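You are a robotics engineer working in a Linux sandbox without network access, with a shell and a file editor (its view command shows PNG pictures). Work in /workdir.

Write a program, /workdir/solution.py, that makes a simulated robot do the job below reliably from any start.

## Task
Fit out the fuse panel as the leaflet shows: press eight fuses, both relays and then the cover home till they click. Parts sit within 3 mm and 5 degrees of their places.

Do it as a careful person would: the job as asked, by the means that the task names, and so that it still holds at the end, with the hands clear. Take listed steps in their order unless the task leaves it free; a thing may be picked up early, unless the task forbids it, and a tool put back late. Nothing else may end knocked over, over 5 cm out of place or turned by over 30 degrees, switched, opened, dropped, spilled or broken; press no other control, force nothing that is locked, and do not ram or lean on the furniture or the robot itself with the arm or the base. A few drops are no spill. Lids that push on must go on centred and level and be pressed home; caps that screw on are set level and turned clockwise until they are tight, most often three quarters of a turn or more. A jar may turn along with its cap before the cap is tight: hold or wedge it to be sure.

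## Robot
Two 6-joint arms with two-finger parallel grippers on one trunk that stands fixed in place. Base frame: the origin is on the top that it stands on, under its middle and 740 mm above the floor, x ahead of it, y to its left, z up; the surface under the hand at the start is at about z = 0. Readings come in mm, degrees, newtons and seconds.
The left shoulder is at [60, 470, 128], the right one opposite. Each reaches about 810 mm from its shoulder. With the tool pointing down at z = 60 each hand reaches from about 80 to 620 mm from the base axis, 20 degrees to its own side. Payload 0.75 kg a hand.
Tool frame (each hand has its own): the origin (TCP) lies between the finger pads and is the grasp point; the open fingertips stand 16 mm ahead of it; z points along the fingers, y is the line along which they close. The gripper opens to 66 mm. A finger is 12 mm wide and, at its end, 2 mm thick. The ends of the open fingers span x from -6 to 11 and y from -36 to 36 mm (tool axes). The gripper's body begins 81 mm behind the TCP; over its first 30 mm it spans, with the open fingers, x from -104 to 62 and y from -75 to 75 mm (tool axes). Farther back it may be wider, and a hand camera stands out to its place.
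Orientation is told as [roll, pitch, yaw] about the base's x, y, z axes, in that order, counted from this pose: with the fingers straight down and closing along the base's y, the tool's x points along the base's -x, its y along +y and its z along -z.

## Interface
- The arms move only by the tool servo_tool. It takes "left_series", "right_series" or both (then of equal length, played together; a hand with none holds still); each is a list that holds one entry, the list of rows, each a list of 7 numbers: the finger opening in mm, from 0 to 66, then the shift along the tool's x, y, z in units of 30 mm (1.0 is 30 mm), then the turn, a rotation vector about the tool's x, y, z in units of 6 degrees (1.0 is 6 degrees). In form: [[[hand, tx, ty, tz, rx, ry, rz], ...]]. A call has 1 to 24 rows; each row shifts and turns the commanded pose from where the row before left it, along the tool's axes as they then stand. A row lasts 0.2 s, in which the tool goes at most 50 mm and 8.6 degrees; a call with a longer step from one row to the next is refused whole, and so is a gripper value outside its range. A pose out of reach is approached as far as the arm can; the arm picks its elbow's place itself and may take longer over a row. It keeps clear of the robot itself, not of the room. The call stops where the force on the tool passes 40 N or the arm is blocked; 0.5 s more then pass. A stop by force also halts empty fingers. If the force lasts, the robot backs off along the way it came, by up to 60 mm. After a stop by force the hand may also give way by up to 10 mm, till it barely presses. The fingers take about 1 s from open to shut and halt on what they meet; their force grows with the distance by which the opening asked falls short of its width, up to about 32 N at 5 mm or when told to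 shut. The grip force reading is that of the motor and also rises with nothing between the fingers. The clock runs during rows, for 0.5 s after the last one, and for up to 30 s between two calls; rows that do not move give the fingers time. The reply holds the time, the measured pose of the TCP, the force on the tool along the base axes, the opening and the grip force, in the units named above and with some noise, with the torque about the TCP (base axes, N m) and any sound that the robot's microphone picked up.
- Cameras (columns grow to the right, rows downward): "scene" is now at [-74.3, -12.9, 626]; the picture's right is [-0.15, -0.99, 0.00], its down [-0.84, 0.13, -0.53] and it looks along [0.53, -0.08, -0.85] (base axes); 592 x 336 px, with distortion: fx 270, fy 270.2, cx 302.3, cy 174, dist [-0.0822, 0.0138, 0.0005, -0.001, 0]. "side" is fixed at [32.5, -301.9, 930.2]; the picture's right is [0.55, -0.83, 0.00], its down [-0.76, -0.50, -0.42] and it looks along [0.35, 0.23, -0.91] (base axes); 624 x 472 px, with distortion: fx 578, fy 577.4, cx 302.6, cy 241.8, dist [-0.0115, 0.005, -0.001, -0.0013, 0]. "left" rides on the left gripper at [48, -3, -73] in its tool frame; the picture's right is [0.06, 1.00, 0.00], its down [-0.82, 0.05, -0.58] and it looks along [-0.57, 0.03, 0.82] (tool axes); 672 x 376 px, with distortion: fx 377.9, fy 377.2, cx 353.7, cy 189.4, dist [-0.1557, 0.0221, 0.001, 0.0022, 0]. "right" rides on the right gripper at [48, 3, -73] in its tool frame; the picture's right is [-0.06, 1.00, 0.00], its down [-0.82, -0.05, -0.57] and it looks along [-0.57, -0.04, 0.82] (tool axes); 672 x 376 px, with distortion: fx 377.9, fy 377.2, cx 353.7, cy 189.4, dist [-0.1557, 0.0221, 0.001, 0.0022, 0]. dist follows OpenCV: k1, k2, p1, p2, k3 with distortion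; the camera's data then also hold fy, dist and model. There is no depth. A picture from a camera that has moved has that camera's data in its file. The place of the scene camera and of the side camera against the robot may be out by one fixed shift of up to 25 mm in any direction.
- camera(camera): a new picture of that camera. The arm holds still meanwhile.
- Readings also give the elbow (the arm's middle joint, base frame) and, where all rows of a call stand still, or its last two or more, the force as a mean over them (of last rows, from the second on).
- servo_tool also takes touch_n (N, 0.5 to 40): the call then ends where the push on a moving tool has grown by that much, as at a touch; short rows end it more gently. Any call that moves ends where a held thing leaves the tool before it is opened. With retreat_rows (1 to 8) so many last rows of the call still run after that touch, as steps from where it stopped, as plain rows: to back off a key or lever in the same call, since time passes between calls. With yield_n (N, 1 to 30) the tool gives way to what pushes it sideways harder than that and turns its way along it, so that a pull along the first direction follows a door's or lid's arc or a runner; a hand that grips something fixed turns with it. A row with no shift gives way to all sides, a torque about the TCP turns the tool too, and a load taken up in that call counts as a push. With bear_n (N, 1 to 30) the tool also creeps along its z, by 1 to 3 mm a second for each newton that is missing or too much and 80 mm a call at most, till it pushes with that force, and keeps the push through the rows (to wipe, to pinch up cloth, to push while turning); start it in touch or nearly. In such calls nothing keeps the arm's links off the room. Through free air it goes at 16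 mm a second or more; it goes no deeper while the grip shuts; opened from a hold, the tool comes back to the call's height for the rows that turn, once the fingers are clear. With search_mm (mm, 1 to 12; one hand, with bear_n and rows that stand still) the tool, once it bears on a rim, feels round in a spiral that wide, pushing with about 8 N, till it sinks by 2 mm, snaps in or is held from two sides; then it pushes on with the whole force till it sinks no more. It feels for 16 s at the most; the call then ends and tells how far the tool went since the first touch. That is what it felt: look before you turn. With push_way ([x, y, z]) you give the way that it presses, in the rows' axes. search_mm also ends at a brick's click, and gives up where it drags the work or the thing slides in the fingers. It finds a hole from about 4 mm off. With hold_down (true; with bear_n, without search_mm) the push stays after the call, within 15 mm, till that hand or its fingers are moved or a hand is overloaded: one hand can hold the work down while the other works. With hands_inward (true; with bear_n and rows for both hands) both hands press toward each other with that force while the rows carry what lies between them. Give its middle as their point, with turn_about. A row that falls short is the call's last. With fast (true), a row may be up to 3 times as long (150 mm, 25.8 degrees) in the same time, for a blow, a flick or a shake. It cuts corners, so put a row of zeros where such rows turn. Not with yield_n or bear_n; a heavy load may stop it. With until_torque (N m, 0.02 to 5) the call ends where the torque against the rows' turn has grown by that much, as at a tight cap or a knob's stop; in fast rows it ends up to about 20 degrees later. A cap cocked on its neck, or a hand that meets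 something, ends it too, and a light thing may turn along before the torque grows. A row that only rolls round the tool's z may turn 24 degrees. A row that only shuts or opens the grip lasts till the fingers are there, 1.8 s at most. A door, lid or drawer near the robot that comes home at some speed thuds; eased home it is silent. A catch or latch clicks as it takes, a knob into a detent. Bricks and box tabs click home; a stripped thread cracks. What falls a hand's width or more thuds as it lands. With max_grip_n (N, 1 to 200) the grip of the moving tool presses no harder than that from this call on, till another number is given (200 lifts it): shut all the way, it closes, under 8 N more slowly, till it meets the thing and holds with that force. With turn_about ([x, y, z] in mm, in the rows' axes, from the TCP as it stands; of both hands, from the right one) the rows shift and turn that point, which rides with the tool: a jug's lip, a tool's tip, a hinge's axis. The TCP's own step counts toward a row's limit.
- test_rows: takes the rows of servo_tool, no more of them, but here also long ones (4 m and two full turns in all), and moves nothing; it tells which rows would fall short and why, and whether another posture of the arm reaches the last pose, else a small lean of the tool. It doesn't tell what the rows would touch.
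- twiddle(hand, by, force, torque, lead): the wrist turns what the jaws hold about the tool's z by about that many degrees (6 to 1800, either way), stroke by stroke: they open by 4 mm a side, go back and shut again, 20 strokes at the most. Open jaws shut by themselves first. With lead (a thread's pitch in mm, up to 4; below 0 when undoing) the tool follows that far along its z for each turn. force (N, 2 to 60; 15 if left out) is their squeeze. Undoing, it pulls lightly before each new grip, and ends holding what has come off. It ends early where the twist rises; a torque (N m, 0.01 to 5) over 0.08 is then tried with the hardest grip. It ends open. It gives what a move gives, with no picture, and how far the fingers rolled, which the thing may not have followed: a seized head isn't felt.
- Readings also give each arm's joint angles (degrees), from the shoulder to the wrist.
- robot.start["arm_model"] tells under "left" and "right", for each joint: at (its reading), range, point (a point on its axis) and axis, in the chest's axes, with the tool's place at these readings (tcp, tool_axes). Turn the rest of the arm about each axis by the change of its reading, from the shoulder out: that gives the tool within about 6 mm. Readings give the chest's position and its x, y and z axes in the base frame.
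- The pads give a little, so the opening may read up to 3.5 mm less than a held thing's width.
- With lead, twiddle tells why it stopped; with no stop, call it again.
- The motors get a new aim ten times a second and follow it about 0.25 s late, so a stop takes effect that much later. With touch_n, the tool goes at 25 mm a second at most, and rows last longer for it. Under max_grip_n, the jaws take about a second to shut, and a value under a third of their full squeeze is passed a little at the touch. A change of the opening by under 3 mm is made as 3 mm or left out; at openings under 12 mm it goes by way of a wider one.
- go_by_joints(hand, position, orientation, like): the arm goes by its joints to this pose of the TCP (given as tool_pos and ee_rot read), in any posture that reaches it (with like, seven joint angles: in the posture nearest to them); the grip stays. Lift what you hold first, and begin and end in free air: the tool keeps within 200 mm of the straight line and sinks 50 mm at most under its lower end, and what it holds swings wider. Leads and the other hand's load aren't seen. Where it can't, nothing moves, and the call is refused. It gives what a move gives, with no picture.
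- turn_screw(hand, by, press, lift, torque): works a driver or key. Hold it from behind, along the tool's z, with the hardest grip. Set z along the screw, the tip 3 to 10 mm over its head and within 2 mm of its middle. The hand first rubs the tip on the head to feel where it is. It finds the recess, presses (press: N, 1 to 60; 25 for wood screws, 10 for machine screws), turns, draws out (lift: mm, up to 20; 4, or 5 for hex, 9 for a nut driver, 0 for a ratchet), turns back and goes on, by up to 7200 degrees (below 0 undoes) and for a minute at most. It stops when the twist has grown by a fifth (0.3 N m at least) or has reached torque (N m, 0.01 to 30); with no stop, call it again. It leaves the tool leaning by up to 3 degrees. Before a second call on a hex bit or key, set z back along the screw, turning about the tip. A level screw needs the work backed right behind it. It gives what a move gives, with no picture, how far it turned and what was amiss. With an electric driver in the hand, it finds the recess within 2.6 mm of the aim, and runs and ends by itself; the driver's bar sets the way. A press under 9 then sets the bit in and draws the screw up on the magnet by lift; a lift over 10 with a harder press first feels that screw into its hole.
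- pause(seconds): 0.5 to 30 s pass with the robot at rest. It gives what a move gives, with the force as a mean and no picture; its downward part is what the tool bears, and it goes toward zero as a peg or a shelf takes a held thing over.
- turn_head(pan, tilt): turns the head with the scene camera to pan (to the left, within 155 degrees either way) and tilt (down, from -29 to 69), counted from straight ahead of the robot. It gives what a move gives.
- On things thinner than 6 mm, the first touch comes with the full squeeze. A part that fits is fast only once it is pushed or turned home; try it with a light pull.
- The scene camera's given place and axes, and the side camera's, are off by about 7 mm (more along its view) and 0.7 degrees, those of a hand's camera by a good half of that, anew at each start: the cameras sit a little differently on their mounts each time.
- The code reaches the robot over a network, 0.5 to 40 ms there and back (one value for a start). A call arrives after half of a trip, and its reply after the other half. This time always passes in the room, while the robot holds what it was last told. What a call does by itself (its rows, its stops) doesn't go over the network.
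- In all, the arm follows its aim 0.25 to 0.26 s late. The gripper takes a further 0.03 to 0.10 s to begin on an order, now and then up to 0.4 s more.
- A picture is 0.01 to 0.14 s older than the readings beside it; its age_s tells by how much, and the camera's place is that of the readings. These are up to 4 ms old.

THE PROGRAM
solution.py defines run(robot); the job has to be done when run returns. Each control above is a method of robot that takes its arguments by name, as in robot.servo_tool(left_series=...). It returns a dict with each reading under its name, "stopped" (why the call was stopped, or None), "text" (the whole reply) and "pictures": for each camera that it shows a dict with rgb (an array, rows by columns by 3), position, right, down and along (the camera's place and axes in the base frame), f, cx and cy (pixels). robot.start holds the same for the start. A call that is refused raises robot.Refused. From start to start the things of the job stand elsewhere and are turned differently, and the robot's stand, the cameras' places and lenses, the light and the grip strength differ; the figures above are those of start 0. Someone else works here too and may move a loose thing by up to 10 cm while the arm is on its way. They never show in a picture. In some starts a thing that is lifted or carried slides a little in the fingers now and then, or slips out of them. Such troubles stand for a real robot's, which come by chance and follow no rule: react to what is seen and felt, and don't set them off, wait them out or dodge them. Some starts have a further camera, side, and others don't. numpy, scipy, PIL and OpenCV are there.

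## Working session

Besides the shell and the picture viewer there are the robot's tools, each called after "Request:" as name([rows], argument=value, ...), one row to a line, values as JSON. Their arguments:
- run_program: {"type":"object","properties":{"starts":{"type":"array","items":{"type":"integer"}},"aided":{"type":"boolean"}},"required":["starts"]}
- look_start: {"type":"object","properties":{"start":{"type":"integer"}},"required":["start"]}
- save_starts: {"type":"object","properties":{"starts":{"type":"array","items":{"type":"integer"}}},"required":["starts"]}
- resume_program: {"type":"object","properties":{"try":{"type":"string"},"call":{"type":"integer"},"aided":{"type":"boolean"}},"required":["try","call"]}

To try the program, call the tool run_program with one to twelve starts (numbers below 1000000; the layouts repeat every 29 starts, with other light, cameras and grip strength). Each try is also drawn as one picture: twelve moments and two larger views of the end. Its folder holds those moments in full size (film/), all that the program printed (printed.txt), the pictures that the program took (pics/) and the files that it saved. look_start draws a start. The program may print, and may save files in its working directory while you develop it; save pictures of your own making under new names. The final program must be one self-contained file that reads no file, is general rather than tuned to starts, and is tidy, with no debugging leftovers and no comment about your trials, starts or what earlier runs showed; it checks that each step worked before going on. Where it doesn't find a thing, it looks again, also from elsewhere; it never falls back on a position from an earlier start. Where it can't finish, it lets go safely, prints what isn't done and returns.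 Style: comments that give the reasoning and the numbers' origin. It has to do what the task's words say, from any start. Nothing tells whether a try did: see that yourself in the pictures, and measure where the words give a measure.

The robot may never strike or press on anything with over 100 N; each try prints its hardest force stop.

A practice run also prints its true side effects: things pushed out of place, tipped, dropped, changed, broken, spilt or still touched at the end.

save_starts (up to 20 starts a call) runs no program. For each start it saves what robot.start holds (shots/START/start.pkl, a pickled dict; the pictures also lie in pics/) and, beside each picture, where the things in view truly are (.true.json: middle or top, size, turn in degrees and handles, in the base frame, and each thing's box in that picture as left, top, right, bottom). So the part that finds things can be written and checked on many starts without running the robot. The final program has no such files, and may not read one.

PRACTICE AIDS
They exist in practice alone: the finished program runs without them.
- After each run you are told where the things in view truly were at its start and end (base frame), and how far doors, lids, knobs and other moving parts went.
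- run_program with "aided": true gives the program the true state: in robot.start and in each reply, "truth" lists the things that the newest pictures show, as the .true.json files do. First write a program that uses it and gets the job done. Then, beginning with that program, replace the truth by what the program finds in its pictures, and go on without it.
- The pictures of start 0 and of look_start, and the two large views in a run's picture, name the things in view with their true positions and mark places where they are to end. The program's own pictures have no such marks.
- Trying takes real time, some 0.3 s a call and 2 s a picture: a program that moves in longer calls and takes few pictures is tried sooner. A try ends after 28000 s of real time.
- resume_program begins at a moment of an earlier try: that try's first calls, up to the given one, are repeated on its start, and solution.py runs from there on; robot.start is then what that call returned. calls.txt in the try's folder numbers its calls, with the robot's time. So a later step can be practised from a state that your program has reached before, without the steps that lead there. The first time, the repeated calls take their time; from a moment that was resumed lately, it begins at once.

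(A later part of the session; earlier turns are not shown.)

```bash
cd /workdir && cat src/f_outline.py src/g_room.py src/h_plan.py
```

```text
# ---------------------------------------------------------------- outlines

def corners_of(box):
    return np.array(np.meshgrid(*box, indexing="ij"), float).reshape(3, -1).T


def outline(view, corners, p):
    """Points on the silhouette of some convex solids at pose p, a few pixels apart, and the outward normals."""
    pixels = [view.project(apply(p, c)).astype(np.float32) for c in corners]
    hulls = [cv2.convexHull(uv, returnPoints=False)[:, 0] for uv in pixels]
    sides = []
    for uv, hull in zip(pixels, hulls):
        along = uv[np.roll(hull, -1)] - uv[hull]
        sides.append(along[:, ::-1] * vec(1, -1) / (norm(along)[:, None] + 1e-9))
    points, normals = [np.zeros((0, 3))], [np.zeros((0, 2))]
    for k, hull in enumerate(hulls):
        for a, b, normal in zip(hull, np.roll(hull, -1), sides[k]):
            length = norm(pixels[k][b] - pixels[k][a])
            if not 4 < length < 1000:
                continue
            share = np.linspace(2, length - 2, min(int(length / 2), 30))[:, None] / length
            line = corners[k][a] + share * (corners[k][b] - corners[k][a])
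            just_outside = view.project(apply(p, line)) + 0.2 * normal
            for uv, other, outward in zip(pixels, hulls, sides):
                covered = (((just_outside[:, None] - uv[other]) * outward).sum(-1) < 0).all(1)
                line, just_outside = line[~covered], just_outside[~covered]
            points.append(line)
            normals.append(np.tile(normal, (len(line), 1)))
    return np.vstack(points), np.vstack(normals)


def find_edges(image, pixels, normals, reach, floor):
    """Where, along each normal, an image of `how much like the thing` drops to nothing.

    The drop is judged against the level inside, so that a dim face counts as much as a bright one.
    Returns the offsets in pixels and whether a drop above `floor` was there.
    """
    steps = np.arange(-reach - 2, reach + 2.1, 0.5)
    lines = pixels[:, None] + normals[:, None] * steps[:, None]
    sideways = normals[:, None, ::-1] * vec(1, -1)
    profile = np.mean([read_at(image, lines + side * sideways) for side in (-1, 0, 1)], axis=0)
    drop = profile[:, :-8] - profile[:, 8:]
    slope = np.maximum(profile[:, :-2] - profile[:, 2:], 0)
    score = drop * slope[:, 3:-3] / (np.abs(profile[:, :-8]) + np.abs(profile[:, 8:]) + 4 * floor) ** 1.7
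    best, each = score.argmax(1), np.arange(len(pixels))
    near = best[:, None] + np.arange(7)
    weight = slope[each[:, None], near] ** 2 + 1e-12
    return (weight * steps[1:-1][near]).sum(1) / weight.sum(1), drop[each, best] > floor


def fit_outline(layers, prior, doubt, reaches, start=None):
    """The pose, near `prior` within `doubt` (six values along its axes), whose outlines fit best.

    A layer is (view, image, floor, solids). Returns the pose and, for each layer, the share of its
    visible outline that lies on an edge.
    """
    step = np.zeros(6) if start is None else difference(prior, start)
    for reach in reaches:
        sightings = []
        for view, image, floor, solids in layers:
            points, normals = outline(view, solids, nudged(prior, step))
            pixels = view.project(apply(nudged(prior, step), points))
            visible = view.shows(pixels)
            points, normals, pixels = points[visible], normals[visible], pixels[visible]
            offsets, found = find_edges(image, pixels, normals, reach, floor) if len(points) else (np.zeros(0), [])
            edges = pixels + normals * offsets[:, None]
            sightings.append((view, points[found], normals[found], edges[found], len(points)))

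        def misses(s):
            p = nudged(prior, s)
            return [((view.project(apply(p, points)) - edges) * normals).sum(1) for view, points, normals, edges, _ in sightings]

        noise, count = 0.2 + 0.15 * reach, sum(map(len, misses(step)))
        step = solve(lambda s: np.r_[np.concatenate(misses(s)) / noise, s / doubt], step, np.repeat((0.02, 1e-3), 3), 5,
                     np.r_[np.ones(count), np.full(6, 9)])
    return nudged(prior, step), [(np.abs(miss) < 1).sum() / max(seen[-1], 12) for miss, seen in zip(misses(step), sightings)]

# ---------------------------------------------------------------- the things, and room for the hand

def skin(box, spacing):
    """Points on the faces of a box."""
    axes = [np.linspace(low, high, 2 + int((high - low) / spacing)) for low, high in box]
    points = np.array(np.meshgrid(*axes)).reshape(3, -1).T
    return points[(points[..., None] == np.array(box)).any((1, 2))]


class Shape:
    """A part's own frame starts in the middle of its head: x runs to the pins, y along its width."""

    def __init__(self, boxes, length, pins, head, seated):
        self.head = corners_of(((0, 0), (-head[0], head[0]), (-head[1], head[1])))  # what stands out on the head's face
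        self.pins = pins  # y of a pin's middle, half its width, and z of its outer face
        self.solids, self.seated = [corners_of(box) for box in boxes], seated  # seated: the head's height at home
        self.body = np.c_[np.min(boxes, axis=(0, 2)), np.max(boxes, axis=(0, 2))]
        self.whole = np.array([(0, length), *self.body[1:]])
        self.middle, self.half = self.body.mean(1), np.ptp(self.body, axis=1) / 2
        self.take_gap = 2 * self.half[1] + 14  # the opening with which the hand comes down on it
        reach = pins[0] + pins[1]
        self.points = np.vstack([skin(self.body, 5), skin(((self.body[0, 1], length), (-reach, reach), (-pins[2], pins[2])), 4)])


# Sizes from outlines in close pictures; the fuse is the standard blade type, with a rim on its head.
# A relay's head bears a white label.
FUSE = Shape([((0, 2.2), (-9.55, 9.55), (-2.46, 2.46)), ((2.2, 12.1), (-9.27, 9.27), (-2.42, 2.42))],
             length=18.8, pins=(4.6, 2.6, 0.3), head=(9.7, 2.65), seated=49.4)
RELAY = Shape([((0, 22), (-11, 11), (-7.12, 7.12)), ((22, 24.2), (-10.97, 10.97), (-7.5, 7.5))],
              length=31.0, pins=(3.95, 1.55, 4.0), head=(8.07, 4.63), seated=61.3)

TABLE = grid((-290, 330), (-380, 290), 20, 0).reshape(-1, 3)  # where the job's things may lie
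LEVELS = 0, 10, 18, 28, 40  # the table, the board, the holder, the panel's tier and its plate
HOLDER = ((-115, 115), (-45, 45), (0, 18))
COVER = ((-98, 98), (-55, 55), (0, 42))
COVER_HANDLE = ((-21.7, 21.7), (-5.8, 5.8), (42, 56))
HANDLE_TOP = COVER_HANDLE[2][1]
LEAFLET_FACE = pose(rot(Y * 28 * DEG))
LEAFLET = ((0, 170), (-210, 210), (0, 301))  # its face, and all that lies behind it


def shape_of(name):
    return RELAY if name == "relay" else FUSE


class Part:
    def __init__(self, name, p):
        self.name, self.pose = name, p
        self.shape = shape_of(name)
        self.home = False

    @property
    def middle(self):
        return apply(self.pose, self.shape.middle)


# The rest of the hand, measured like FINGER: rails, camera, the motor that stands out behind, and the wrist.
HAND_BODY = np.vstack([skin(box, 19) for box in (
    ((-26, 26), (-76, 76), (-118, -86)), ((40, 70), (-18, 18), (-115, -86)), ((-140, -80), (-27, 27), (-168, -112)),
    ((-108, 58), (-30, 30), (-130, -97)), ((-50, 35), (-36, 36), (-250, -130)))])


def hand_skin(gap):
    """Points on the hand, and the room that each needs: the farther from the tips, the less sure it is."""
    depths = vec(0, 2, 4, 7, 10, 14, 18, 23, 29, 36, 44, 53, 63, 74, 85)
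    x0, x1, inner, outer = (np.interp(depths, FINGER[:, 0], column) for column in FINGER.T[1:])
    fingers = [np.c_[x0 + share * (x1 - x0), way * (gap / 2 + y), -depths]
               for share in (0, 0.33, 0.67, 1) for y in (inner, outer) for way in (-1, 1)]
    points = np.vstack(fingers + [HAND_BODY])
    return points, 0.7 - 0.045 * points[:, 2]


def distances(points, blocks):
    """From each point to the nearest of some (pose, box) blocks; below 0 inside one."""
    frames = np.array([p for p, _ in blocks], np.float32)
    boxes = np.array([box for _, box in blocks], np.float32)
    local = (np.float32(points) - frames[:, None, :3, 3]) @ frames[:, :3, :3]
    beyond = np.maximum(boxes[:, None, :, 0] - local, local - boxes[:, None, :, 1])
    return (norm(np.maximum(beyond, 0)) + np.minimum(beyond.max(-1), 0)).min(0)


def hidden(eye, points, blocks):
    """Whether one of the blocks stands between the eye and each point."""
    frames, boxes = np.array([p for p, _ in blocks]), np.array([box for _, box in blocks])
    start = (eye - frames[:, None, :3, 3]) @ frames[:, :3, :3]
    way = (points - eye) @ frames[:, :3, :3] + 1e-9
    a, b = (boxes[:, None, :, 0] - start) / way, (boxes[:, None, :, 1] - start) / way
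    return (np.maximum(np.minimum(a, b).max(-1), 0) < np.minimum(np.maximum(a, b).min(-1), 1)).any(0)


class Room:
    """What stands on the table, in the panel's frame."""

    def __init__(self, panel):
        self.robot_base = inv(panel)
        self.parts = []
        self.holder = self.cover = None
        self.duds = []  # places where something looked like a part but was none
        self.last_seen = {}  # by name: where to look first for a thing that has gone missing
        self.leaflet = flat_pose(140, 0, 0)  # the middle of its foot; till it is measured, keep well clear

    def surroundings(self):
        """What stands round the work, as (pose, box) blocks."""
        here = np.eye(4)
        blocks = [(self.robot_base, ((-55, 55), (-55, 55), (0, 130))), (self.robot_base, ((-40, 40), (-40, 40), (0, 700)))]
        blocks += [(self.robot_base, ((-60, 165), (y - 110, y + 110), (0, 70))) for y in (-470, 470)]  # the arms' feet
        blocks += [(self.leaflet @ LEAFLET_FACE, LEAFLET), (here, ((372, 470), (-900, 900), (0, 900)))]  # and the wall
        blocks += [(here, ((57, 75), (y - 8, y + 8), (0, 28))) for y in (-30, 30)]  # the panel's two terminal posts
        # Other work stands on both sides: a tray of parts and a food mill on the left, a cake on the right.
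        blocks += [(here, ((-120, 140), (318, 460), (0, 50))), (here, ((-170, 365), (362, 900), (0, 135)))]
        return blocks + [(here, ((-260, 60), (-700, -390), (0, 72)))]

    def tops(self):
        """The panel's three steps and the holder: what a part may lie on."""
        blocks = [(np.eye(4), ((-x, x), (-y, y), (0, z))) for (x, y), z in ((BOARD, 10), (TIER, 28), (PLATE, PLATE_TOP))]
        return blocks + [(self.holder, HOLDER)] * (self.holder is not None)

    def top_under(self, point):
        return max([0] + [box[2][1] for p, box in self.tops() if within(apply(inv(p), point), 0, (box[0][1], box[1][1]))])

    def props(self):
        """What a part may lean on."""
        return self.tops() + [(part.pose, part.shape.body) for part in self.parts if part.home]

    def fixtures(self):
        spares = self.holder, ((-105, 105), (-32, 32), (0, 29))  # spare fuses stand 10 mm out of its slots
        return self.surroundings() + self.tops() + [spares] * (self.holder is not None)

    def blocks(self, without=None):
        blocks = self.fixtures() + [(part.pose, part.shape.whole) for part in self.parts if part is not without]
        if self.cover is not None and without is not COVER:
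            blocks += [(self.cover, COVER), (self.cover, COVER_HANDLE)]
        return blocks

    def clearance(self, arm, hand, gap, without=None, load=np.zeros((0, 3))):
        """Room to spare round the hand, the forearm and `load` (points in the hand's frame)."""
        points, needs = hand_skin(gap)
        wrist, elbow = apply(hand, (0, 0, -216)), apply(arm.base, arm.chain.elbow(arm.joints_for(hand)))
        body = apply(hand, points)
        table = (body[:, 2] - needs)[points[:, 2] < -20].min()
        points = np.vstack([body, np.linspace(wrist, elbow, 9), apply(hand, load)])
        needs = np.r_[needs, np.full(9, 45), np.zeros(len(load))]
        return min(table + 3, (distances(points, self.blocks(without)) - needs).min())

    def table_colour(self, view):
        """The colour of the bare table in a view; None if too little of it shows."""
        bare = TABLE[(distances(TABLE, self.blocks()) > 8) & ~hidden(view.pose[:3, 3], TABLE + Z, self.blocks())]
        pixels = view.project(bare)
        pixels = pixels[view.shows(pixels)]
        return np.percentile(read_at(view.rgb, pixels[None])[0], 60, axis=0) + 1 if len(pixels) > 8 else None

    def lacks(self, name):
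        if name == "cover":
            return self.cover is None
        return sum(part.name == name for part in self.parts) < sum(socket[0] == name for socket in SOCKETS)

    def loose(self, name):
        return [part for part in self.parts if part.name == name and not part.home]

    def lose(self, thing, place, why):
        """Strike off a part or the cover, to be looked for round that place; returns the setback."""
        if thing is COVER:
            self.cover, self.last_seen["cover"] = None, place
        else:
            self.parts.remove(thing)
            self.last_seen[thing.name] = place
        return Setback(why)

    def allows(self, arm, hand, gap, without=None, margin=4 * DEG):
        """Whether the arm can come straight down onto this pose."""
        return (all(arm.chain.margin(arm.joints_for(shifted(hand, Z * up))) > margin for up in (0, 60))
                and all(self.clearance(arm, shifted(hand, Z * up), gap, without) > 0 for up in (0, 25, 60, 100)))

# ---------------------------------------------------------------- planning

HOVER = 1.2  # tips that rub on the table drag the hand aside when they shut
TRAVEL_HEIGHT = 115.0  # tips over the cover, the cake and the seated relays, with the arm's sag to spare


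def raised(arm, hand, height):
    """Joint values up a vertical line to that height, as far as the arm can follow it."""
    path = [arm.joints_for(hand)]
    for up in np.arange(20, height - hand[2, 3] + 20, 20):
        q = arm.joints_for(shifted(hand, Z * up))
        if arm.chain.margin(q) < DEG or np.abs(q - path[-1]).max() > 30 * DEG:
            break
        path.append(q)
    return path


def spaced(corners):
    """Joint values along straight ways between the corners, so close that no part of the arm jumps 40 mm."""
    levers = vec(650, 600, 450, 200, 230, 150)
    return np.vstack([np.linspace(a, b, 2 + int(norm((b - a) * levers) / 30))[1:] for a, b in zip(corners, corners[1:])])


def travel(arm, room, goal, gap=None):
    """Rise, swing across by the joints, and come down to `goal`."""
    height = TRAVEL_HEIGHT - min([0, *(arm.load @ goal[2, :3])])
    up, down = raised(arm, arm.hand_at(arm.aim), height), raised(arm, goal, height)[::-1]
    ends = np.array([up[-1], down[0]])
    for wanted in (22, 8):
        # Where the straight swing would graze something, the shoulder first lifts and the elbow draws in.
        for lift, tuck in ((0, 0), (7, 0), (14, 14), (15, 0), (25, 15), (35, 35), (25, -5), (48, 38)):
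            vias = ends + vec(0, -lift, tuck, 0, 0, 0) * DEG
            if lift and min(map(arm.chain.margin, vias)) < DEG:
                continue
            path = spaced([ends[0], *vias, ends[1]])
            # The ends may have to be near something; the room that is asked for grows with the way from them.
            from_end = 25 * np.minimum(np.arange(len(path)), np.arange(len(path))[::-1])
            if all(room.clearance(arm, arm.hand_at(q), OPEN, arm.held, arm.load) > min(wanted, 0.2 * way)
                   for q, way in zip(path, from_end) if way > 25):
                arm.play(up[1:])
                arm.play([ends[0], *(vias if lift else []), ends[1], *down], gap)
                return
    raise Setback("no free way for the arm")


def upright_grip(shape, tilt):
    """The hand in a lying part's frame, leaning back over its head by `tilt`, camera side down.

    Turned by a right angle, the part stands upright with the camera looking down on its head. The
    lower corner of the tips sits just over the table; the other one stays clear of the plate.
    """
    corner = vec(0.8 if shape is FUSE else 6.0, 0, max(HOVER - shape.half[2], -3.5))
    return pose(pointing_down(0, -tilt), corner + TIP_HALF * vec(np.cos(tilt), 0, np.sin(tilt)))


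def seat_of(shape, x, y):
    """A part's pose in its socket, with the side that lay on top toward the robot."""
    return pose(np.column_stack([-Z, -Y, -X]), (x, y, shape.seated))


def opening(width, slack):
    return min(width + 2 * slack, OPEN)


def free_spots(room, part):
    """Places with open table round them, the nearest to the panel first: the model is best there."""
    spots = grid((-250, 150), (-330, 250), 20, 8).reshape(-1, 3)
    spots = spots[distances(spots, room.blocks(part)) > 26]
    return spots[np.argsort(norm(spots))] * vec(1, 1, 0)


def takeable(arm, room, part, lying, grip, margin):
    """Whether the hand fits there, with nothing between its low camera and the part's head."""
    if not room.allows(arm, lying @ grip, part.shape.take_gap, part, margin):
        return False
    sight = np.linspace((lying @ grip @ inv(arm.tips))[:3, 3], lying[:3, 3], 15)
    return distances(sight, room.blocks(part)).min() > 13


def open_places(room, part):
    """Yield poses, flat on the table and turned every way, in which a part would lie free."""
    for spot in free_spots(room, part):
        for heading in np.arange(0, 360, 15) * DEG:
            yield flat_pose(*spot[:2], heading, part.shape.half[2]) @ pose(place=-part.shape.middle)


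def stagings(arm, room, part, grip):
    """Yield poses, flat on the table, from which the arm can take the part with that upright grip."""
    for margin in (14 * DEG, 7 * DEG):
        for lying in open_places(room, part):
            # The part never lands exactly as planned, so the take must also work a little off.
            if all(takeable(arm, room, part, nudged(lying, way * vec(3, 3, 0, 0, 0, 4 * DEG)), grip, margin) for way in (0, -1, 1)):
                yield lying


def fetch_grips(part):
    """Ways to pinch a part as it lies, the surest first: (hand, opening, the part once it is squeezed)."""
    shape, axes = part.shape, part.pose[:3, :3]
    corners = apply(part.pose, corners_of(shape.whole))
    flat = abs(axes[2, 2]) > 0.8
    options = []
    for axis, cost in ((1, 0), (0, 3), (2, 5)):  # across its width, end to end, across its thickness
        if abs(axes[2, axis]) > 0.72:
            continue
        square = np.arctan2(axes[1, axis], axes[0, axis])
        for skew in (0, 12, -12, 24, -24, 36, -36):
            across = rot(Z * (square + skew * DEG)) @ X
            extent = corners @ across
            centre = part.middle + across * ((extent.max() + extent.min()) / 2 - part.middle @ across)
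            squeezed = pose(rot(Z * skew * DEG) @ axes, centre + rot(Z * skew * DEG) @ (part.pose[:3, 3] - centre))
            lowest = max(corners[:, 2].min() + HOVER, centre[2] - 5)
            for side in (-90, 90):
                for lean in vec(0, 15, -15, 30, -30, 45, -45) * DEG:
                    turned = pointing_down(square + (skew + side) * DEG, lean)
                    for rise in np.arange(0, corners[:, 2].max() - lowest - 3.5, 4):
                        hand = pose(turned, (*centre[:2], lowest + rise + TIP_HALF * abs(np.sin(lean))))
                        for slack, tight in ((6, 0), (3.5, 2), (2, 4)):
                            options.append((cost + abs(skew) / 5 + abs(lean) * 3 * flat + rise / 3 + tight,
                                            hand, opening(np.ptp(extent), slack), squeezed))
    options.sort(key=lambda option: option[0])
    return [option[1:] for option in options]


def laid_down(shape, hand, held, lying):
    """The hand's pose that lays a held part as nearly as it can in the pose `lying`.

    The hand only swings about its closing line, till its camera or its motor nears the table:
    a part topples the rest of the way.
    """
    line = hand[:3, 1]
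    lean = np.arctan2(np.cross(-Z, hand[:3, 2]) @ line, -hand[2, 2])
    flat = [np.arctan2(np.cross(up, Z) @ line, up[2]) for up in (held[:3, 2], -held[:3, 2])]
    possible = np.clip(flat, -48 * DEG - lean, 32 * DEG - lean)
    swing = rot(line * possible[np.abs(possible - flat).argmin()])
    turn = rot(Z * (yaw_of(lying) - yaw_of(swing @ held[:3, :3]))) @ swing
    move = pose(turn, apply(lying, shape.middle) - turn @ apply(held, shape.middle))
    ends = np.vstack([apply(move @ held, corners_of(shape.whole)), apply(move @ hand, TIP_HALF * np.array([X, -X]))])
    return shifted(move @ hand, Z * (0.5 - ends[:, 2].min()))


def vantages(arm, room, target, distance, leans=(35, 22, 48, 8, -6), stride=15):
    """Hand poses in reach, well over the table, from which the camera looks straight at a point."""
    for lean in vec(*leans) * DEG:  # at 35 degrees the camera looks straight down
        for yaw in np.arange(0, 360, stride) * DEG:
            camera = pose(pointing_down(yaw, lean)) @ inv(arm.tips)
            hand = pose(pointing_down(yaw, lean), target - camera[:3, 2] * distance - camera[:3, 3])
            if arm.chain.margin(arm.joints_for(hand)) > 5 * DEG and room.clearance(arm, hand, OPEN) > 15:
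                yield hand


def look_from(arm, room, hand):
    travel(arm, room, hand, OPEN)
    arm.rest()
    return arm.look()


def watch(arm, room, target, distance, unlike=()):
    """Take a picture of a point, as steeply as may be and 30 degrees from each of the views `unlike`."""
    others = [(target - view.pose[:3, 3]) / norm(target - view.pose[:3, 3]) for view in unlike]
    options = []
    for reach in (distance, 1.4 * distance):
        for hand in vantages(arm, room, target, reach):
            camera = hand @ inv(arm.tips)
            apart = np.arccos(np.clip(max([0.87] + [camera[:3, 2] @ other for other in others]), -1, 1))
            ring = target + np.vstack([np.eye(3), -np.eye(3)[:2]]) * vec(10, 10, 3)
            options.append((4 * camera[2, 2] - 5 * apart + 0.3 * np.abs(arm.joints_for(hand) - arm.q).max() + 2 * reach / distance
                            + hidden(camera[:3, 3], ring, room.fixtures()).sum(), hand))
    return look_from(arm, room, min(options, key=lambda option: option[0])[1]) if options else None
```

```bash
cd /workdir && cat src/i_ready.py src/j_parts.py src/k_locate.py src/l_fixtures.py
```

```text
# ---------------------------------------------------------------- getting an arm ready

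def park(arm, room):
    """Take the hand up and out to its own side, ahead of its shoulder."""
    place = arm.chain.shoulder * vec(0, 1, 0) + vec(290, 0, 270)
    hand = arm.hand_at(arm.chain.joints(pose(pointing_down(), place)))
    if norm(hand[:3, 3] - arm.hand[:3, 3]) > 50:
        travel(arm, room, hand, OPEN)


def calibrate(arm, room):
    """Fit the arm's model to views of the panel from postures as unlike as possible; measure the tips."""
    hands = [hand for distance in (220, 280) for hand in vantages(arm, room, Z * PLATE_TOP, distance)]
    blank = arm.framed(arm.robot.start["pictures"][arm.side], OPEN)
    words = np.c_[WORDS[:, :2], np.full(len(WORDS), PLATE_TOP)]
    # The first view is aimed with the roughest model, so it should show the labels with room round them.
    shown = np.array([[np.min([blank.shows(blank.project(words + off, hand @ inv(arm.tips)))
                               for off in reach * np.array([X, -X, Y, -Y])], axis=0).sum() for reach in (11, 25)]
                      for hand in hands])
    joints = np.array([arm.joints_for(hand) for hand in hands]) * vec(3, 3, 3, 1, 1, 0.5)
    novelty = np.full(len(hands), 9.0)
    for _ in range(14):
        if len(arm.sightings) >= 6:
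            break
        merit = novelty * (shown[:, 0] >= min(10, shown[:, 0].max() - 2)) if arm.sightings else shown.sum(1) * np.minimum(novelty, 1)
        choice = merit.argmax()
        novelty = np.minimum(novelty, norm(joints - joints[choice]))
        view = look_from(arm, room, hands[choice])
        agree = fit_camera(view, (10, 3 * DEG), (True, True, False, False)) if arm.sightings else 0
        if agree < 8:
            view.pose = arm.camera_at(arm.q)
            agree = lock_on(view) - 4
        if agree >= 8:
            arm.learn(view)
    if len(arm.sightings) < 4:
        raise Setback("the panel's labels were not seen clearly")
    # The tips show against bare table, which is all round the panel; a few views make sure of it.
    side = np.sign(arm.chain.shoulder[1])
    for count, (x, y) in enumerate([(-170, 120), (-190, 20), (-140, 210), (120, 160), (-170, -80), (120, 60)]):
        view = watch(arm, room, vec(x, side * y, 0), 260)
        if count >= 1 and view and arm.find_tips(view):
            return
    raise Setback("the fingertips were not seen clearly")

# ---------------------------------------------------------------- telling the parts apart

# Against the table's grey: the span of hues in degrees, and the least chroma. Glare adds white,
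# which leaves the hue as it is. Wood has the hue of orange, but under half its chroma.
COLOURS = {"red": (-15, 9, 0.25), "brown": (9, 25, 0.13), "orange": (25, 41, 0.44), "yellow": (41, 65, 0.3),
           "green": (105, 165, 0.18), "blue": (-165, -118, 0.25)}


def hue_and_chroma(tone):
    red, green, blue = np.moveaxis(tone, -1, 0)
    return np.arctan2(0.866 * (green - blue), red - (green + blue) / 2) / DEG, np.ptp(tone, axis=-1)


def body_layer(name, view):
    """What fit_outline needs to find a part's edges: its own hue, or for a relay its darkness."""
    if name == "relay":
        return view, 1.1 - view.tone.mean(2), 0.05, RELAY.solids
    own = np.mean(COLOURS[name][:2]) * DEG
    return view, view.tone @ np.float32(np.cos(own - vec(0, 120, 240) * DEG)), 0.04, FUSE.solids


def head_layer(name, view):
    """The same for the face of its head alone: a relay's label is white, a fuse outshines the panel."""
    if name == "relay":
        return view, view.tone.mean(2), 0.05, [RELAY.head]
    return view, body_layer(name, view)[1] + 0.5 * view.tone.max(2), 0.045, [FUSE.head]


def painted(view, blocks, grow):
    """A mask of the pixels that show some blocks, each made larger by `grow`."""
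    mask = np.zeros(view.clear.shape, np.uint8)
    for p, box in blocks:
        points = apply(p, skin(np.array(box) + vec(-grow, grow), 25))
        local = apply(inv(view.pose), points)
        points = points[local[:, 2] > 0.45 * norm(local)]
        if len(points) > 2:
            cv2.fillConvexPoly(mask, cv2.convexHull(view.project(points).round().astype(np.int32)), 1)
    return mask > 0


class Blob:
    """A patch of a part's colour: where its line of sight comes to rest, and how large it is there."""

    def __init__(self, name, view, contour, room):
        self.name, self.view = name, view
        self.rim = cv2.convexHull(contour)[:, 0]
        self.rays = view.rays(self.rim)[:, :2].astype(np.float32)
        moments = cv2.moments(self.rays * 1000)
        self.ray = view.pose[:3, :3] @ vec(moments["m10"] / moments["m00"], moments["m01"] / moments["m00"], 1000) / 1000
        half = shape_of(name).half[2]
        # It lies on the highest top that is under its line of sight.
        self.level = max(level for level in LEVELS if level <= room.top_under(self.at(level + half)))
        self.point = self.at(self.level + half)

    def at(self, height):
        eye = self.view.pose[:3, 3]
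        return eye + self.ray * (height - eye[2]) / min(self.ray[2], -0.05)

    def sides(self, point):
        """Its least and greatest side in mm, if it were at that point."""
        return np.sort(cv2.minAreaRect(self.rays * 1000)[1]) / 1000 * apply(inv(self.view.pose), point)[2]


def blobs_in(view, room):
    """All patches that may be a loose part, and the dark bars that may be the cover's handle."""
    scale = view.focal[0] / view.pose[2, 3]  # pixels to the mm
    hue, chroma = hue_and_chroma(cv2.GaussianBlur(view.tone, (0, 0), 0.7))
    masks = [(name, (hue > low) & (hue <= high) & (chroma > least), chroma + 0.05) for name, (low, high, least) in COLOURS.items()]
    grey = cv2.blur(view.tone.max(2), (2, 2))
    table = np.where(painted(view, room.tops(), 2.5) | (view.clear < 1), np.float32(1), grey)
    ground = np.minimum(cv2.morphologyEx(table, cv2.MORPH_CLOSE, np.ones((int(45 * scale),) * 2)), 1.1)  # wipes out a relay
    # A relay in the board's shadow only stands out at a darker level.
    masks += [("relay", (table < share * ground) & (chroma < 0.13), 1 / (grey + 0.02)) for share in 0.66 * 0.88 ** np.arange(9)]
    inside = cv2.erode(view.clear, np.ones((5, 5)), borderValue=0)
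    blobs = []
    for name, mask, strength in masks:
        size = int((3 if name == "relay" else 1.2) * scale + 2) | 1
        mask = cv2.morphologyEx(np.uint8(mask), cv2.MORPH_OPEN, np.ones((size, size)))
        for contour in cv2.findContours(mask, cv2.RETR_EXTERNAL, cv2.CHAIN_APPROX_NONE)[0]:
            rim = np.float32(contour[:, 0])
            if cv2.contourArea(contour) < 25 or read_at(inside, rim[None]).mean() < 0.85:
                continue
            outward = (rim - rim.mean(0)) / (norm(rim - rim.mean(0))[:, None] + 1e-6)
            inner, outer, beyond = (np.log(read_at(strength, (rim + way * outward)[None]) + 1e-3) for way in (-2, 2.5, 7))
            blob = Blob(name, view, contour, room)
            blob.sharp = np.median(inner - outer - np.clip(outer - beyond, 0, 0.15)) > 0.3  # unlike a shadow
            short, long = blob.sides(blob.point)
            if name == "relay" and blob.sharp and abs(blob.sides(blob.at(HANDLE_TOP))[1] - 48) < 9 and 7 < short < 30:
                blob.name, blob.point = "cover", blob.at(HANDLE_TOP - 3)
            elif not ((12 < short < 34 and 18 < long < 40) if name == "relay" else (blob.sharp and 2.5 < short < 20 and 11 < long < 26)):
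                continue
            if (within(blob.point, TABLE.mean(0)[:2], np.ptp(TABLE, axis=0)[:2] / 2 + 40)
                    and not hidden(view.pose[:3, 3], blob.point[None], room.surroundings())[0]
                    and all(other.name != blob.name or norm(other.point - blob.point) > 10 or blob.sharp > other.sharp for other in blobs)):
                blobs.append(blob)
    return blobs

# ---------------------------------------------------------------- how a part lies

# Heading, pitch and roll in degrees: a part rests on one of its faces, or leans about one of its edges.
RESTING = [(heading, *tip) for heading in range(0, 180, 3) for tip in ((0, 0), (90, 0), (0, 90))]
LEANING = [(heading, *tip) for heading in range(0, 180, 5) for angle in (-65, -52, -40, -28, -16, 16, 28, 40, 52, 65)
           for tip in ((angle, 0), (0, angle))]


def match_turns(name, view, centre, axes):
    """Slide the outline of the part's body, turned in each of many ways, over the picture's edges.

    Returns for each turn how well it fits at best (0 to 1), and the pixel of its middle there.
    """
    half, reach = shape_of(name).half, 60 + int(20 * view.focal[0] / norm(centre - view.pose[:3, 3]))
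    middle = view.project(centre).round()
    window = middle + grid((-reach, reach), (-reach, reach), 1, 0)[..., :2]
    _, image, floor, _ = body_layer(name, view)
    patch = read_at(image, window)
    if name == "relay":  # in the shade its edges are faint, but as large a share of the light
        patch = -0.5 * np.log(np.maximum(1.1 - patch, 0.02))
    slope = -np.stack(np.gradient(cv2.GaussianBlur(patch, (0, 0), 0.9) - cv2.GaussianBlur(patch, (0, 0), 3)), -1)
    ways = np.arange(24) * 15 * DEG
    facing = np.maximum(slope @ np.array([np.cos(ways), np.sin(ways)]) / (norm(slope)[..., None] + 1e-9), 0) ** 6
    maps = np.moveaxis(facing, -1, 0) * norm(slope) / (norm(slope) + 0.15 * floor) * read_at(view.clear, window)
    either = maps + np.roll(maps, 12, axis=0)  # edges between faces, and a relay's against deep shade, go either way
    maps = np.float32([np.maximum(maps, either * (0.7 if name == "relay" else 0)), either]).ravel()

    # A box shows six edges between a face that is seen and one that is not, and three between seen faces.
    seen = np.sign((view.pose[:3, 3] - centre) @ axes + 1e-9) * half
    ends = np.array([[seen * np.roll((end, *sides), k) for end in (-1, 1)] for sides in ((1, -1), (-1, 1), (1, 1)) for k in range(3)])
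    ends = view.project(centre + np.einsum("nij,eknj->neki", axes, ends)) - middle
    along = ends[:, :, 1] - ends[:, :, 0]
    normal = along[..., ::-1] * vec(1, -1)
    normal *= np.sign((normal * ends.sum(2)).sum(-1))[..., None]
    which = np.round(np.arctan2(normal[..., 1], normal[..., 0]) / (15 * DEG)).astype(int) % 24 + np.repeat((0, 0, 24), 3)
    points = (ends[:, :, :1] + along[:, :, None] * np.linspace(0.1, 0.9, 6)[:, None]).round().astype(int) + reach
    size = 2 * reach + 1
    index = (which[..., None] * size + points[..., 0]) * size + points[..., 1]
    slides = grid((-15, 15), (-15, 15), 1, 0)[..., :2].reshape(-1, 2).astype(int)
    lengths = norm(along) * np.repeat((1, 1, 0.4), 3)
    weights = np.repeat(lengths / lengths.sum(1, keepdims=True) / 6, 6, axis=1)
    scores = np.array([weight @ maps[rows.reshape(-1, 1) + slides @ (size, 1)] for weight, rows in zip(weights, index)])
    return scores.max(1), view.project(centre) + slides[scores.argmax(1)]


def pin_contrast(shape, view, p):
    """How clearly two bright or dark pins, with a gap between, stand out of the part's foot."""
    middle, half, height = shape.pins
    side = np.sign(apply(inv(p), view.pose[:3, 3])[2])
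    along = np.linspace(shape.body[0, 1] + 2, shape.whole[0, 1] - 1.2, 5)
    strips = apply(p, [[(x, y, side * height) for x in along] for y in (-middle - half - 1.6, -middle, 0, middle, middle + half + 1.6)])
    if not view.shows(view.project(strips.reshape(-1, 3))).all():
        return 0.0
    level = view.sample(view.tone, strips).mean(1)
    steps = level[[1, 1, 3, 3]] - level[[0, 2, 2, 4]]
    typical = steps.mean(0)
    return max(np.sort(steps @ typical)[:2].mean() / (norm(typical) * np.sqrt(3) + 1e-6), 0) / level.mean()


def turned_round(shape, p):
    """The same body with its head where its foot was."""
    return p @ pose(rot(Z * np.pi), 2 * shape.middle)


def locate(name, sights, level, props):
    """A part's pose from close sights (view, rough middle), lying on that level among `props`.

    Returns the pose, how well its outline fits, and by how much the pins favour this way round.
    """
    shape, rough = shape_of(name), sights[0][1]
    turns = RESTING + LEANING * bool(distances(rough[None], props)[0] < shape.whole[0, 1] * 0.7 + 4)
    axes = Rotation.from_euler("ZYX", turns, degrees=True).as_matrix()
    matches = [match_turns(name, *sight, axes) for sight in sights]
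    fit = np.mean([scores for scores, _ in matches], axis=0)
    merit = fit + 0.04 * (axes[:, 2, 2] > 0.999)  # nearly all parts lie flat
    options = []
    for _ in range(10):
        k = merit.argmax()
        height = level + np.abs(axes[k, 2]) @ shape.half
        # The views disagree by a mm or two; the steeper ones depend less on the height.
        points = np.array([view.hit(pixels[k], height) for (view, _), (_, pixels) in zip(sights, matches)])
        middle = np.average(points, axis=0, weights=[view.pose[2, 2] ** 8 + 1e-9 for view, _ in sights])
        p = pose(axes[k], middle - axes[k] @ shape.middle)
        for way in (p, turned_round(shape, p)):
            pins = sum(pin_contrast(shape, view, shifted(way, point - middle)) for (view, _), point in zip(sights, points))
            # It can be neither inside the table or a prop, nor lean on thin air.
            body = apply(way, shape.points)
            apart = distances(body, props).min()
            odd = max(level - body[:, 2].min() - 1, -apart - 1.5, (apart - 2.5) * (k >= len(RESTING)), 0)
            options.append((merit[k] + 0.3 * min(pins, 0.35) - 0.06 * min(odd, 3), way, fit[k], pins))
        merit[np.abs((axes * axes[k]).sum(1)).min(1) > np.cos(14 * DEG)] = -1
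    _, best, quality, pins = max(options, key=lambda option: option[0])
    rival = max([0] + [other for _, p, fits, other in options if p[:3, 0] @ best[:3, 0] < 0.3 and fits > quality - 0.15])
    return best if best[2, 2] >= 0 else best @ pose(rot(X * np.pi)), quality, pins - rival

# ---------------------------------------------------------------- the holder and the leaflet

# The holder's two rows of slots, five for fuses and one for a relay: middles and half sizes.
SLOTS = [((x, y), (3, 10)) for x in (-92, -56, -20, 16, 52) for y in (-21, 21)] + [((94, y), (7, 9)) for y in (-21, 21)]

# The leaflet's drawing "from above" is a dark rectangle on the white card.
DRAWING = apply(LEAFLET_FACE, corners_of(((0, 0), (-193.7, -56.2), (26, 110.5))))


def find_holder(views, room):
    """Lay all pictures flat at the height of its top, and slide a drawing of its slots over them."""
    def best_fit(frame, spans, step, yaws):
        half = np.full(2, 120.0) if np.ptp(yaws) > 1 else vec(120, 50)
        area = apply(frame, grid(*(spans + np.c_[-half, half]), step, HOLDER[2][1]))
        ink, count = 0, 1e-3
        for view in views:
            light = view.sample(cv2.GaussianBlur(view.rgb.mean(2), (0, 0), 0.7), area) + 8
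            usable = view.sample(view.clear * ~painted(view, room.tops()[:3], 5), area) > 0.99
            light[~usable] = 8
            ground = cv2.morphologyEx(light, cv2.MORPH_CLOSE, np.ones((int(22 / step) | 1,) * 2))
            ink, count = ink + np.clip(np.log(ground / light), 0, 0.6) * usable, count + usable
        stencil, fits = grid(*np.c_[-half, half], step, 0), []
        for yaw in yaws:
            drawing = np.float32(np.any([within(stencil @ rot(Z * yaw), *slot) for slot in SLOTS], axis=0))
            scores = cv2.matchTemplate(np.float32(ink / count), cv2.GaussianBlur(drawing, (0, 0), 1.5 / step), cv2.TM_CCOEFF_NORMED)
            place = spans[:, 0] + step * np.array(np.unravel_index(scores.argmax(), scores.shape))
            fits.append((scores.max(), frame @ flat_pose(*place, yaw)))
        return max(fits, key=lambda fit: fit[0])

    score, rough = best_fit(np.eye(4), np.c_[TABLE.min(0), TABLE.max(0)][:2], 2.5, np.arange(-90, 90, 2.5) * DEG)
    fits = [best_fit(rough @ flat_pose(0, 0, turn), np.tile((-14, 14), (2, 1)), 0.7, np.arange(-3, 3.1, 0.4) * DEG)
            for turn in (0, np.pi)]
    score, found = max(fits, key=lambda fit: fit[0])
    return found if score > 0.4 else None


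def find_leaflet(views, guess):
    """The pose of the leaflet's foot, from its drawing; None if that is not seen near the guess."""
    layers = [(view, 1 - view.rgb[..., 2] / np.percentile(view.rgb[view.clear > 0][:, 2], 85), 0.1, [DRAWING]) for view in views]
    ring = np.array([DRAWING.mean(0) + share * (corner + way * (other - corner) - DRAWING.mean(0)) for share in (0.85, 1.15)
                     for corner, other in zip(DRAWING[[0, 1, 3, 2]], DRAWING[[1, 3, 2, 0]]) for way in np.arange(0, 1, 0.1)])
    shifts = grid((-80, 80), (-80, 80), 4, 0).reshape(-1, 1, 3)
    scores = sum((view.sample(dark * view.clear, apply(guess, ring + shifts))
                  - 0.35 * view.sample(view.clear, apply(guess, ring + shifts))) @ np.repeat((1, -1), 40) for view, dark, *_ in layers)
    start = nudged(guess, np.r_[shifts[scores.argmax(), 0], 0, 0, 0])
    found, shares = fit_outline(layers, start, vec(10, 10, 0.5, 0.2 * DEG, 0.2 * DEG, 8 * DEG), (14, 10, 6, 3))
    return flat_pose(*found[:2, 3], yaw_of(found)) if max(shares) > 0.3 else None


def fit_cover(view, prior, doubt, walls=True):
    """Fit the cover by its dark handle and by its walls, which are a little darker than the table.

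    Returns the pose and the shares of the handle's and of the walls' outline that were found.
    """
    dark = 1.3 - cv2.GaussianBlur(view.tone.mean(2), (0, 0), 0.7)
    layers = [(view, dark, 0.05, [corners_of(COVER_HANDLE)]), (view, dark, 0.025, [corners_of(COVER)])]
    return fit_outline(layers[:1 + walls], prior, doubt, (10, 7, 4, 2))


def locate_cover(blob):
    """The cover's pose from a view of its handle, and how well the walls bear it out."""
    rim = blob.view.hit(blob.rim, HANDLE_TOP - 3)[:, :2]
    middle, (length, width), angle = cv2.minAreaRect(np.float32(rim))
    doubt = vec(4, 4, 0.5, 0.2 * DEG, 0.2 * DEG, 8 * DEG)
    rough, _ = fit_cover(blob.view, flat_pose(*middle, (angle + 90 * (width > length)) * DEG), doubt, walls=False)
    found, shares = fit_cover(blob.view, rough, doubt)
    return flat_pose(*found[:2, 3], yaw_of(found)), min(shares)
```

```bash
cd /workdir && cat src/m_survey.py src/n_choose.py src/p_cover.py
```

```text
# ---------------------------------------------------------------- looking over the table

def sweep(arms, room, spots, distance):
    """Yield pictures, each of as many unseen spots as may be, till all in reach have been seen."""
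    unseen = np.ones(len(spots), bool)
    targets = np.unique((spots / 90).round() * 90, axis=0)
    for arm in arms:
        blank = arm.framed(arm.robot.start["pictures"][arm.side], OPEN)
        margin = int(2 * 14 * blank.focal[0] / distance)  # so that a part on the spot shows whole
        blank.clear = cv2.erode(blank.clear, np.ones((margin, margin)), borderValue=0)
        hands, shown = [], []
        for target in targets:
            for hand in vantages(arm, room, target, distance, (35, 15), 30):
                camera = hand @ inv(arm.tips)
                sight = spots - camera[:3, 3]
                seen = unseen & blank.shows(blank.project(spots, camera)) & (sight[:, 2] < -0.7 * norm(sight))
                seen[seen] = ~hidden(camera[:3, 3], spots[seen], room.fixtures())
                hands.append(hand)
                shown.append(seen)
        joints = np.array([arm.joints_for(hand) for hand in hands])
        while hands:
            gains = (np.array(shown) & unseen).sum(1)
            if gains.max() < max(3, 0.03 * unseen.sum()):
                break
            park_others(arms, arm, room)
            choice = (gains / (2 + np.abs(joints - arm.q).max(1))).argmax()
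            unseen &= ~shown[choice]
            yield look_from(arm, room, hands[choice])


def park_others(arms, arm, room):
    for other in arms:
        if other is not arm:
            park(other, room)


def nearest_first(arms, point):
    return sorted(arms, key=lambda arm: norm(apply(arm.base, arm.chain.shoulder) - point))


def close_look(arms, room, point, distance, unlike=()):
    """A view of a point by whichever arm gets there; None if neither does."""
    for arm in nearest_first(arms, point):
        park_others(arms, arm, room)
        view = watch(arm, room, point, distance, unlike)
        if view:
            return view
    return None


def blob_near(view, room, name, point, reach):
    blobs = [blob for blob in blobs_in(view, room) if blob.name == name and norm(blob.point - point) < reach]
    return min(blobs, key=lambda blob: norm(blob.point - point), default=None)


def examine(arms, room, name, point, level, view=None):
    """Measure the part that seems to lie there, from up to three sides; None if it is no such part.

    A close view that is already at hand may be enough, if it leaves no doubt.
    """
    sights, enough = [], 1 if view else 2
    while len(sights) < 3:
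        view = view or close_look(arms, room, point, 175, [seen for seen, _ in sights])
        if view is None:
            return None
        blob = blob_near(view, room, name, point, 10 if sights else 22)
        sights.append((view, blob.point if blob else point))
        found, quality, pins = locate(name, sights, level, room.props())
        dbg('  examine', name, len(sights), blob is not None, apply(found, shape_of(name).middle), found[2, :3], round(quality, 2), round(pins, 2))  #D
        if quality < 0.3 and len(sights) > 2 - enough:
            return None
        point, view = apply(found, shape_of(name).middle) if quality > 0.3 else point, None
        if len(sights) >= enough and quality > 0.6 - 0.05 * len(sights) and pins > 0.12 / len(sights):
            break
    return Part(name, found) if quality > 0.4 else None


def examine_cover(arms, room, point):
    views = []
    for distance in (260, 300):
        view = close_look(arms, room, point, distance, views)
        blob = view and blob_near(view, room, "cover", point, 25)
        if blob:
            found, share = locate_cover(blob)
            dbg('  cover', found[:2, 3], yaw_of(found) / DEG, share)  #D
            if share > 0.3:
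                return found
        views += [view] if view else []
    return None


def candidates_in(views, room):
    """Patches that may be something that is lacking: the cover's handle first, then the likeliest."""
    rated = []
    for blob in (blob for view in views for blob in blobs_in(view, room) if room.lacks(blob.name)):
        if blob.name == "cover":
            rated.append((blob, locate_cover(blob)[1] - 0.2))
        else:
            _, quality, pins = locate(blob.name, [(blob.view, blob.point)], blob.level, room.props())
            rated.append((blob, quality + min(pins, 0.3) + 0.1 * blob.sharp - 0.45))

    def promise(candidate):
        blob, merit = candidate
        alike = [m for other, m in rated if other.name == blob.name and norm(other.point - blob.point) < 15]
        dud = any(norm(blob.point - place) < 15 for place in room.duds)
        return blob.name == "cover", not dud, np.mean(alike) * min(len(alike), 3) ** 0.5 + 0.01 * merit

    return [blob for blob, merit in sorted(rated, key=promise, reverse=True) if merit > -0.1]


def search(arms, room, middle, radius, distance):
    """Look over the table round a point for all that is lacking, and put what is found in the room."""
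    spots = TABLE[norm((TABLE - middle)[:, :2]) < radius]
    spots = spots + np.outer([room.top_under(spot) + 4 for spot in spots], Z)
    spots = spots[distances(spots, room.surroundings()) > 3]
    if room.lacks("cover"):
        spots = np.vstack([spots, spots[::3] * vec(1, 1, 0) + Z * HANDLE_TOP])
    views = list(sweep(arms, room, spots, distance))
    dbg('search', middle, radius, len(views))  #D
    if room.holder is None:
        room.holder = find_holder(views, room)
        dbg('holder', None if room.holder is None else room.holder[:2, 3])  #D
    tried = [(part.name, part.middle) for part in room.parts]
    for blob in candidates_in(views, room):
        if not room.lacks(blob.name) or any(name == blob.name and norm(blob.point - place) < 14 for name, place in tried):
            continue
        if blob.name == "cover":
            room.cover = found = examine_cover(arms, room, blob.point)
        elif room.cover is not None and hidden(blob.view.pose[:3, 3], blob.point[None], [(room.cover, COVER_HANDLE)])[0]:
            continue
        else:
            found = examine(arms, room, blob.name, blob.point, blob.level)
            if found and all(norm(found.middle - part.middle) > 4 for part in room.parts):
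                room.parts.append(found)
                tried.append((found.name, found.middle))
        tried.append((blob.name, blob.point))
        if found is None:
            room.duds.append(blob.point)

# ---------------------------------------------------------------- choosing grips

def fittings(arms, shape, seat):
    """The arms that can stand a part in that seat, each with its grip; the one with more play first.

    A steeper grip keeps the waist off its stop; beyond 50 degrees the camera would touch the table.
    """
    ways = []
    for arm in arms:
        options = []
        for tilt in vec(45, 47.5, 50) * DEG:
            grip = upright_grip(shape, tilt)
            margin = min(arm.chain.margin(arm.joints_for(shifted(seat @ grip, Z * up))) for up in (0, 40))
            options.append((min(margin, 5 * DEG) - 0.1 * tilt, margin, arm, grip))
        ways.append(max(options, key=lambda option: option[0]))
    return [(arm, grip) for _, margin, arm, grip in sorted(ways, key=lambda way: -way[0]) if margin > 1.5 * DEG]


def lies_ready(arm, room, part, grip):
    """Whether the part lies flat and free, so that the arm can take it the way it must be held."""
    flat = part.pose[2, 2] > 0.995 and distances(apply(part.pose, part.shape.points) + Z * 5, room.blocks(part)).min() > 4
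    return flat and takeable(arm, room, part, part.pose, grip, 3 * DEG)


def plan_fetch(arms, room, part, goals):
    """The surest way to pinch a part and lay it in one of some poses: (arm, hand, opening, hand at the goal)."""
    for hand, gap, held in fetch_grips(part):
        for arm in arms:
            if room.allows(arm, hand, gap, part):
                for lying in goals:
                    put = laid_down(part.shape, hand, held, lying)
                    if room.allows(arm, put, gap, part):
                        return arm, hand, gap, put
    return None


def plan_drag(arms, room, part):
    """A way to draw a part out of a corner under the shut fingertips: (arm, hand, shift)."""
    points, blocks = apply(part.pose, part.shape.points), room.blocks(part)
    on_top = part.middle + Z * (part.shape.half / (np.abs(part.pose[2, :3]) + 1e-6)).min()
    shifts = [rot(Z * way) @ X * length for way in np.arange(0, 360, 15) * DEG for length in (20, 35, 50)]
    now = distances(points + Z, blocks).min()
    shifts = [shift for shift in shifts
              if all(distances(points + Z + shift * share, blocks).min() > min(now, 2) - 0.7 for share in np.arange(0.1, 1.05, 0.1))]
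    gain = [min(distances((on_top + shift + 10 * Z)[None], blocks)[0], 35) - 0.05 * norm(shift) for shift in shifts]
    for k in np.argsort(gain)[::-1][:12]:
        for slant in vec(0, 12, 24) * DEG:
            for way in np.arange(0, 360, 45 if slant else 360) * DEG:
                for yaw in np.arange(0, 360, 30) * DEG:
                    axes = rot(rot(Z * way) @ X * slant) @ pointing_down(yaw)
                    hand = pose(axes, on_top + Z * TIP_HALF * abs(axes[2, 0]))
                    for arm in arms:
                        if all(room.allows(arm, shifted(hand, shifts[k] * share), 0, part) for share in (0, 1, 0.5)):
                            return arm, hand, shifts[k]
    return None


COVER_SEATS = [flat_pose(0, 0, way * 90 * DEG, 28) for way in (-1, 1)]  # round the plate, on the tier
COVER_GAP = 36.0


def plan_cover(arms, room, start, goals):
    """The most upright grip across the handle that gets the cover to one of some poses: (arm, grip, goal)."""
    for lean in vec(0, 12, -12, 24, 35, -24, 45) * DEG:
        for yaw in (0, np.pi):
            grip = pose(pointing_down(yaw, lean), Z * (COVER[2][1] + 2.5 + TIP_HALF * abs(np.sin(lean))))
            for arm in arms:
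                if room.allows(arm, start @ grip, COVER_GAP, COVER):
                    for goal in goals:
                        if room.allows(arm, goal @ grip, COVER_GAP, COVER):
                            return arm, grip, goal
    return None

# ---------------------------------------------------------------- the cover

COVER_SKIN = skin(COVER, 25)


def cover_places(room):
    """Yield poses in which the cover would stand free on the table, the nearest to the panel first."""
    blocks = room.blocks(COVER)
    for spot in free_spots(room, COVER):
        for heading in np.arange(0, 360, 20) * DEG:
            if distances(apply(flat_pose(*spot[:2], heading, 5), COVER_SKIN), blocks).min() > 14:
                yield flat_pose(*spot[:2], heading)


def take_cover(arms, arm, room, grip):
    """Take the cover by its handle, and measure how it hangs."""
    park_others(arms, arm, room)
    TAG[0] = 'cover'  #D
    travel(arm, room, shifted(room.cover @ grip, Z * 60), OPEN)
    for height in (60, 12):
        arm.sink(shifted(room.cover @ grip, Z * height), 3 if height > 12 else 0.6)
        found, shares = fit_cover(arm.look(), room.cover, vec(4, 4, 2, 0.3 * DEG, 0.3 * DEG, 2 * DEG))
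        dbg('  cover fit', np.round(shares, 2), difference(room.cover, found) / np.repeat((1, DEG), 3)); note(cover=found)  #D
        if shares[0] < 0.4:
            raise room.lose(COVER, room.cover[:3, 3], "the cover is no longer there")
        room.cover = flat_pose(*found[:2, 3], yaw_of(found), found[2, 3])
    arm.rest(1, COVER_GAP)
    arm.sink(room.cover @ grip)
    dbg('  sunk', arm.hand[:3, 3] - (room.cover @ grip)[:3, 3], arm.force)  #D
    if arm.hand[2, 3] > (room.cover @ grip)[2, 3] + 6:
        raise room.lose(COVER, room.cover[:3, 3], "the fingers landed on something")
    grasp(arm, COVER, room.cover, COVER_SKIN)
    arm.shift(Z * 30)
    found, shares = fit_cover(arm.look(), arm.hand @ arm.in_hand, vec(2, 2, 1.5, 1.5 * DEG, 3 * DEG, 2 * DEG))
    dbg('  cover held', np.round(shares, 2), difference(arm.hand @ arm.in_hand, found) / np.repeat((1, DEG), 3)); note(cover=found)  #D
    if shares[0] < 0.4:
        raise Setback("the cover does not hang in the fingers as it should")
    arm.in_hand = inv(arm.hand) @ found


def set_cover_down(arm, room, place):
    travel(arm, room, shifted(place @ inv(arm.in_hand), Z * 15))
    arm.sink(shifted(place @ inv(arm.in_hand), -Z * 2), 2)
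    let_go(arm, COVER_GAP, 60)
    room.cover = place


def fit_on(arm, room, seat):
    """Lower the held cover round the plate and press it till it clicks; then let go."""
    TAG[0] = 'fit'  #D
    grip, entry = inv(arm.in_hand), PLATE_TOP - seat[2, 3]
    travel(arm, room, shifted(seat @ grip, Z * (entry + 40)))
    for _ in range(3):
        for height in (entry + 28, entry + 10, entry + 3):  # the relays stand 21 mm over the plate
            arm.sink(shifted(seat @ grip, Z * height))
            view = fix_by_words(arm)
            found, shares = fit_cover(view, arm.hand @ inv(grip), vec(2, 0.3, 1, 0.3 * DEG, 2 * DEG, 0.2 * DEG), walls=False)  #D
            dbg('  cover held', np.round(shares, 2), difference(arm.hand @ inv(grip), found) / np.repeat((1, DEG), 3)); note(cover=arm.hand @ inv(grip))  #D
        clicked, _ = seat_held(arm, seat, entry, apply(seat, Z * COVER[2][1]), 30)
        arm.look(); note(cover=arm.hand @ inv(grip))  #D
        if clicked:
            let_go(arm, COVER_GAP, 60)
            arm.trim, room.cover = np.eye(4), seat
            return
        dbg('  MISSED', (arm.hand @ arm.in_hand)[2, 3] - seat[2, 3])  #D
        arm.shift(Z * 50)
    raise Setback("the cover does not click")
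```

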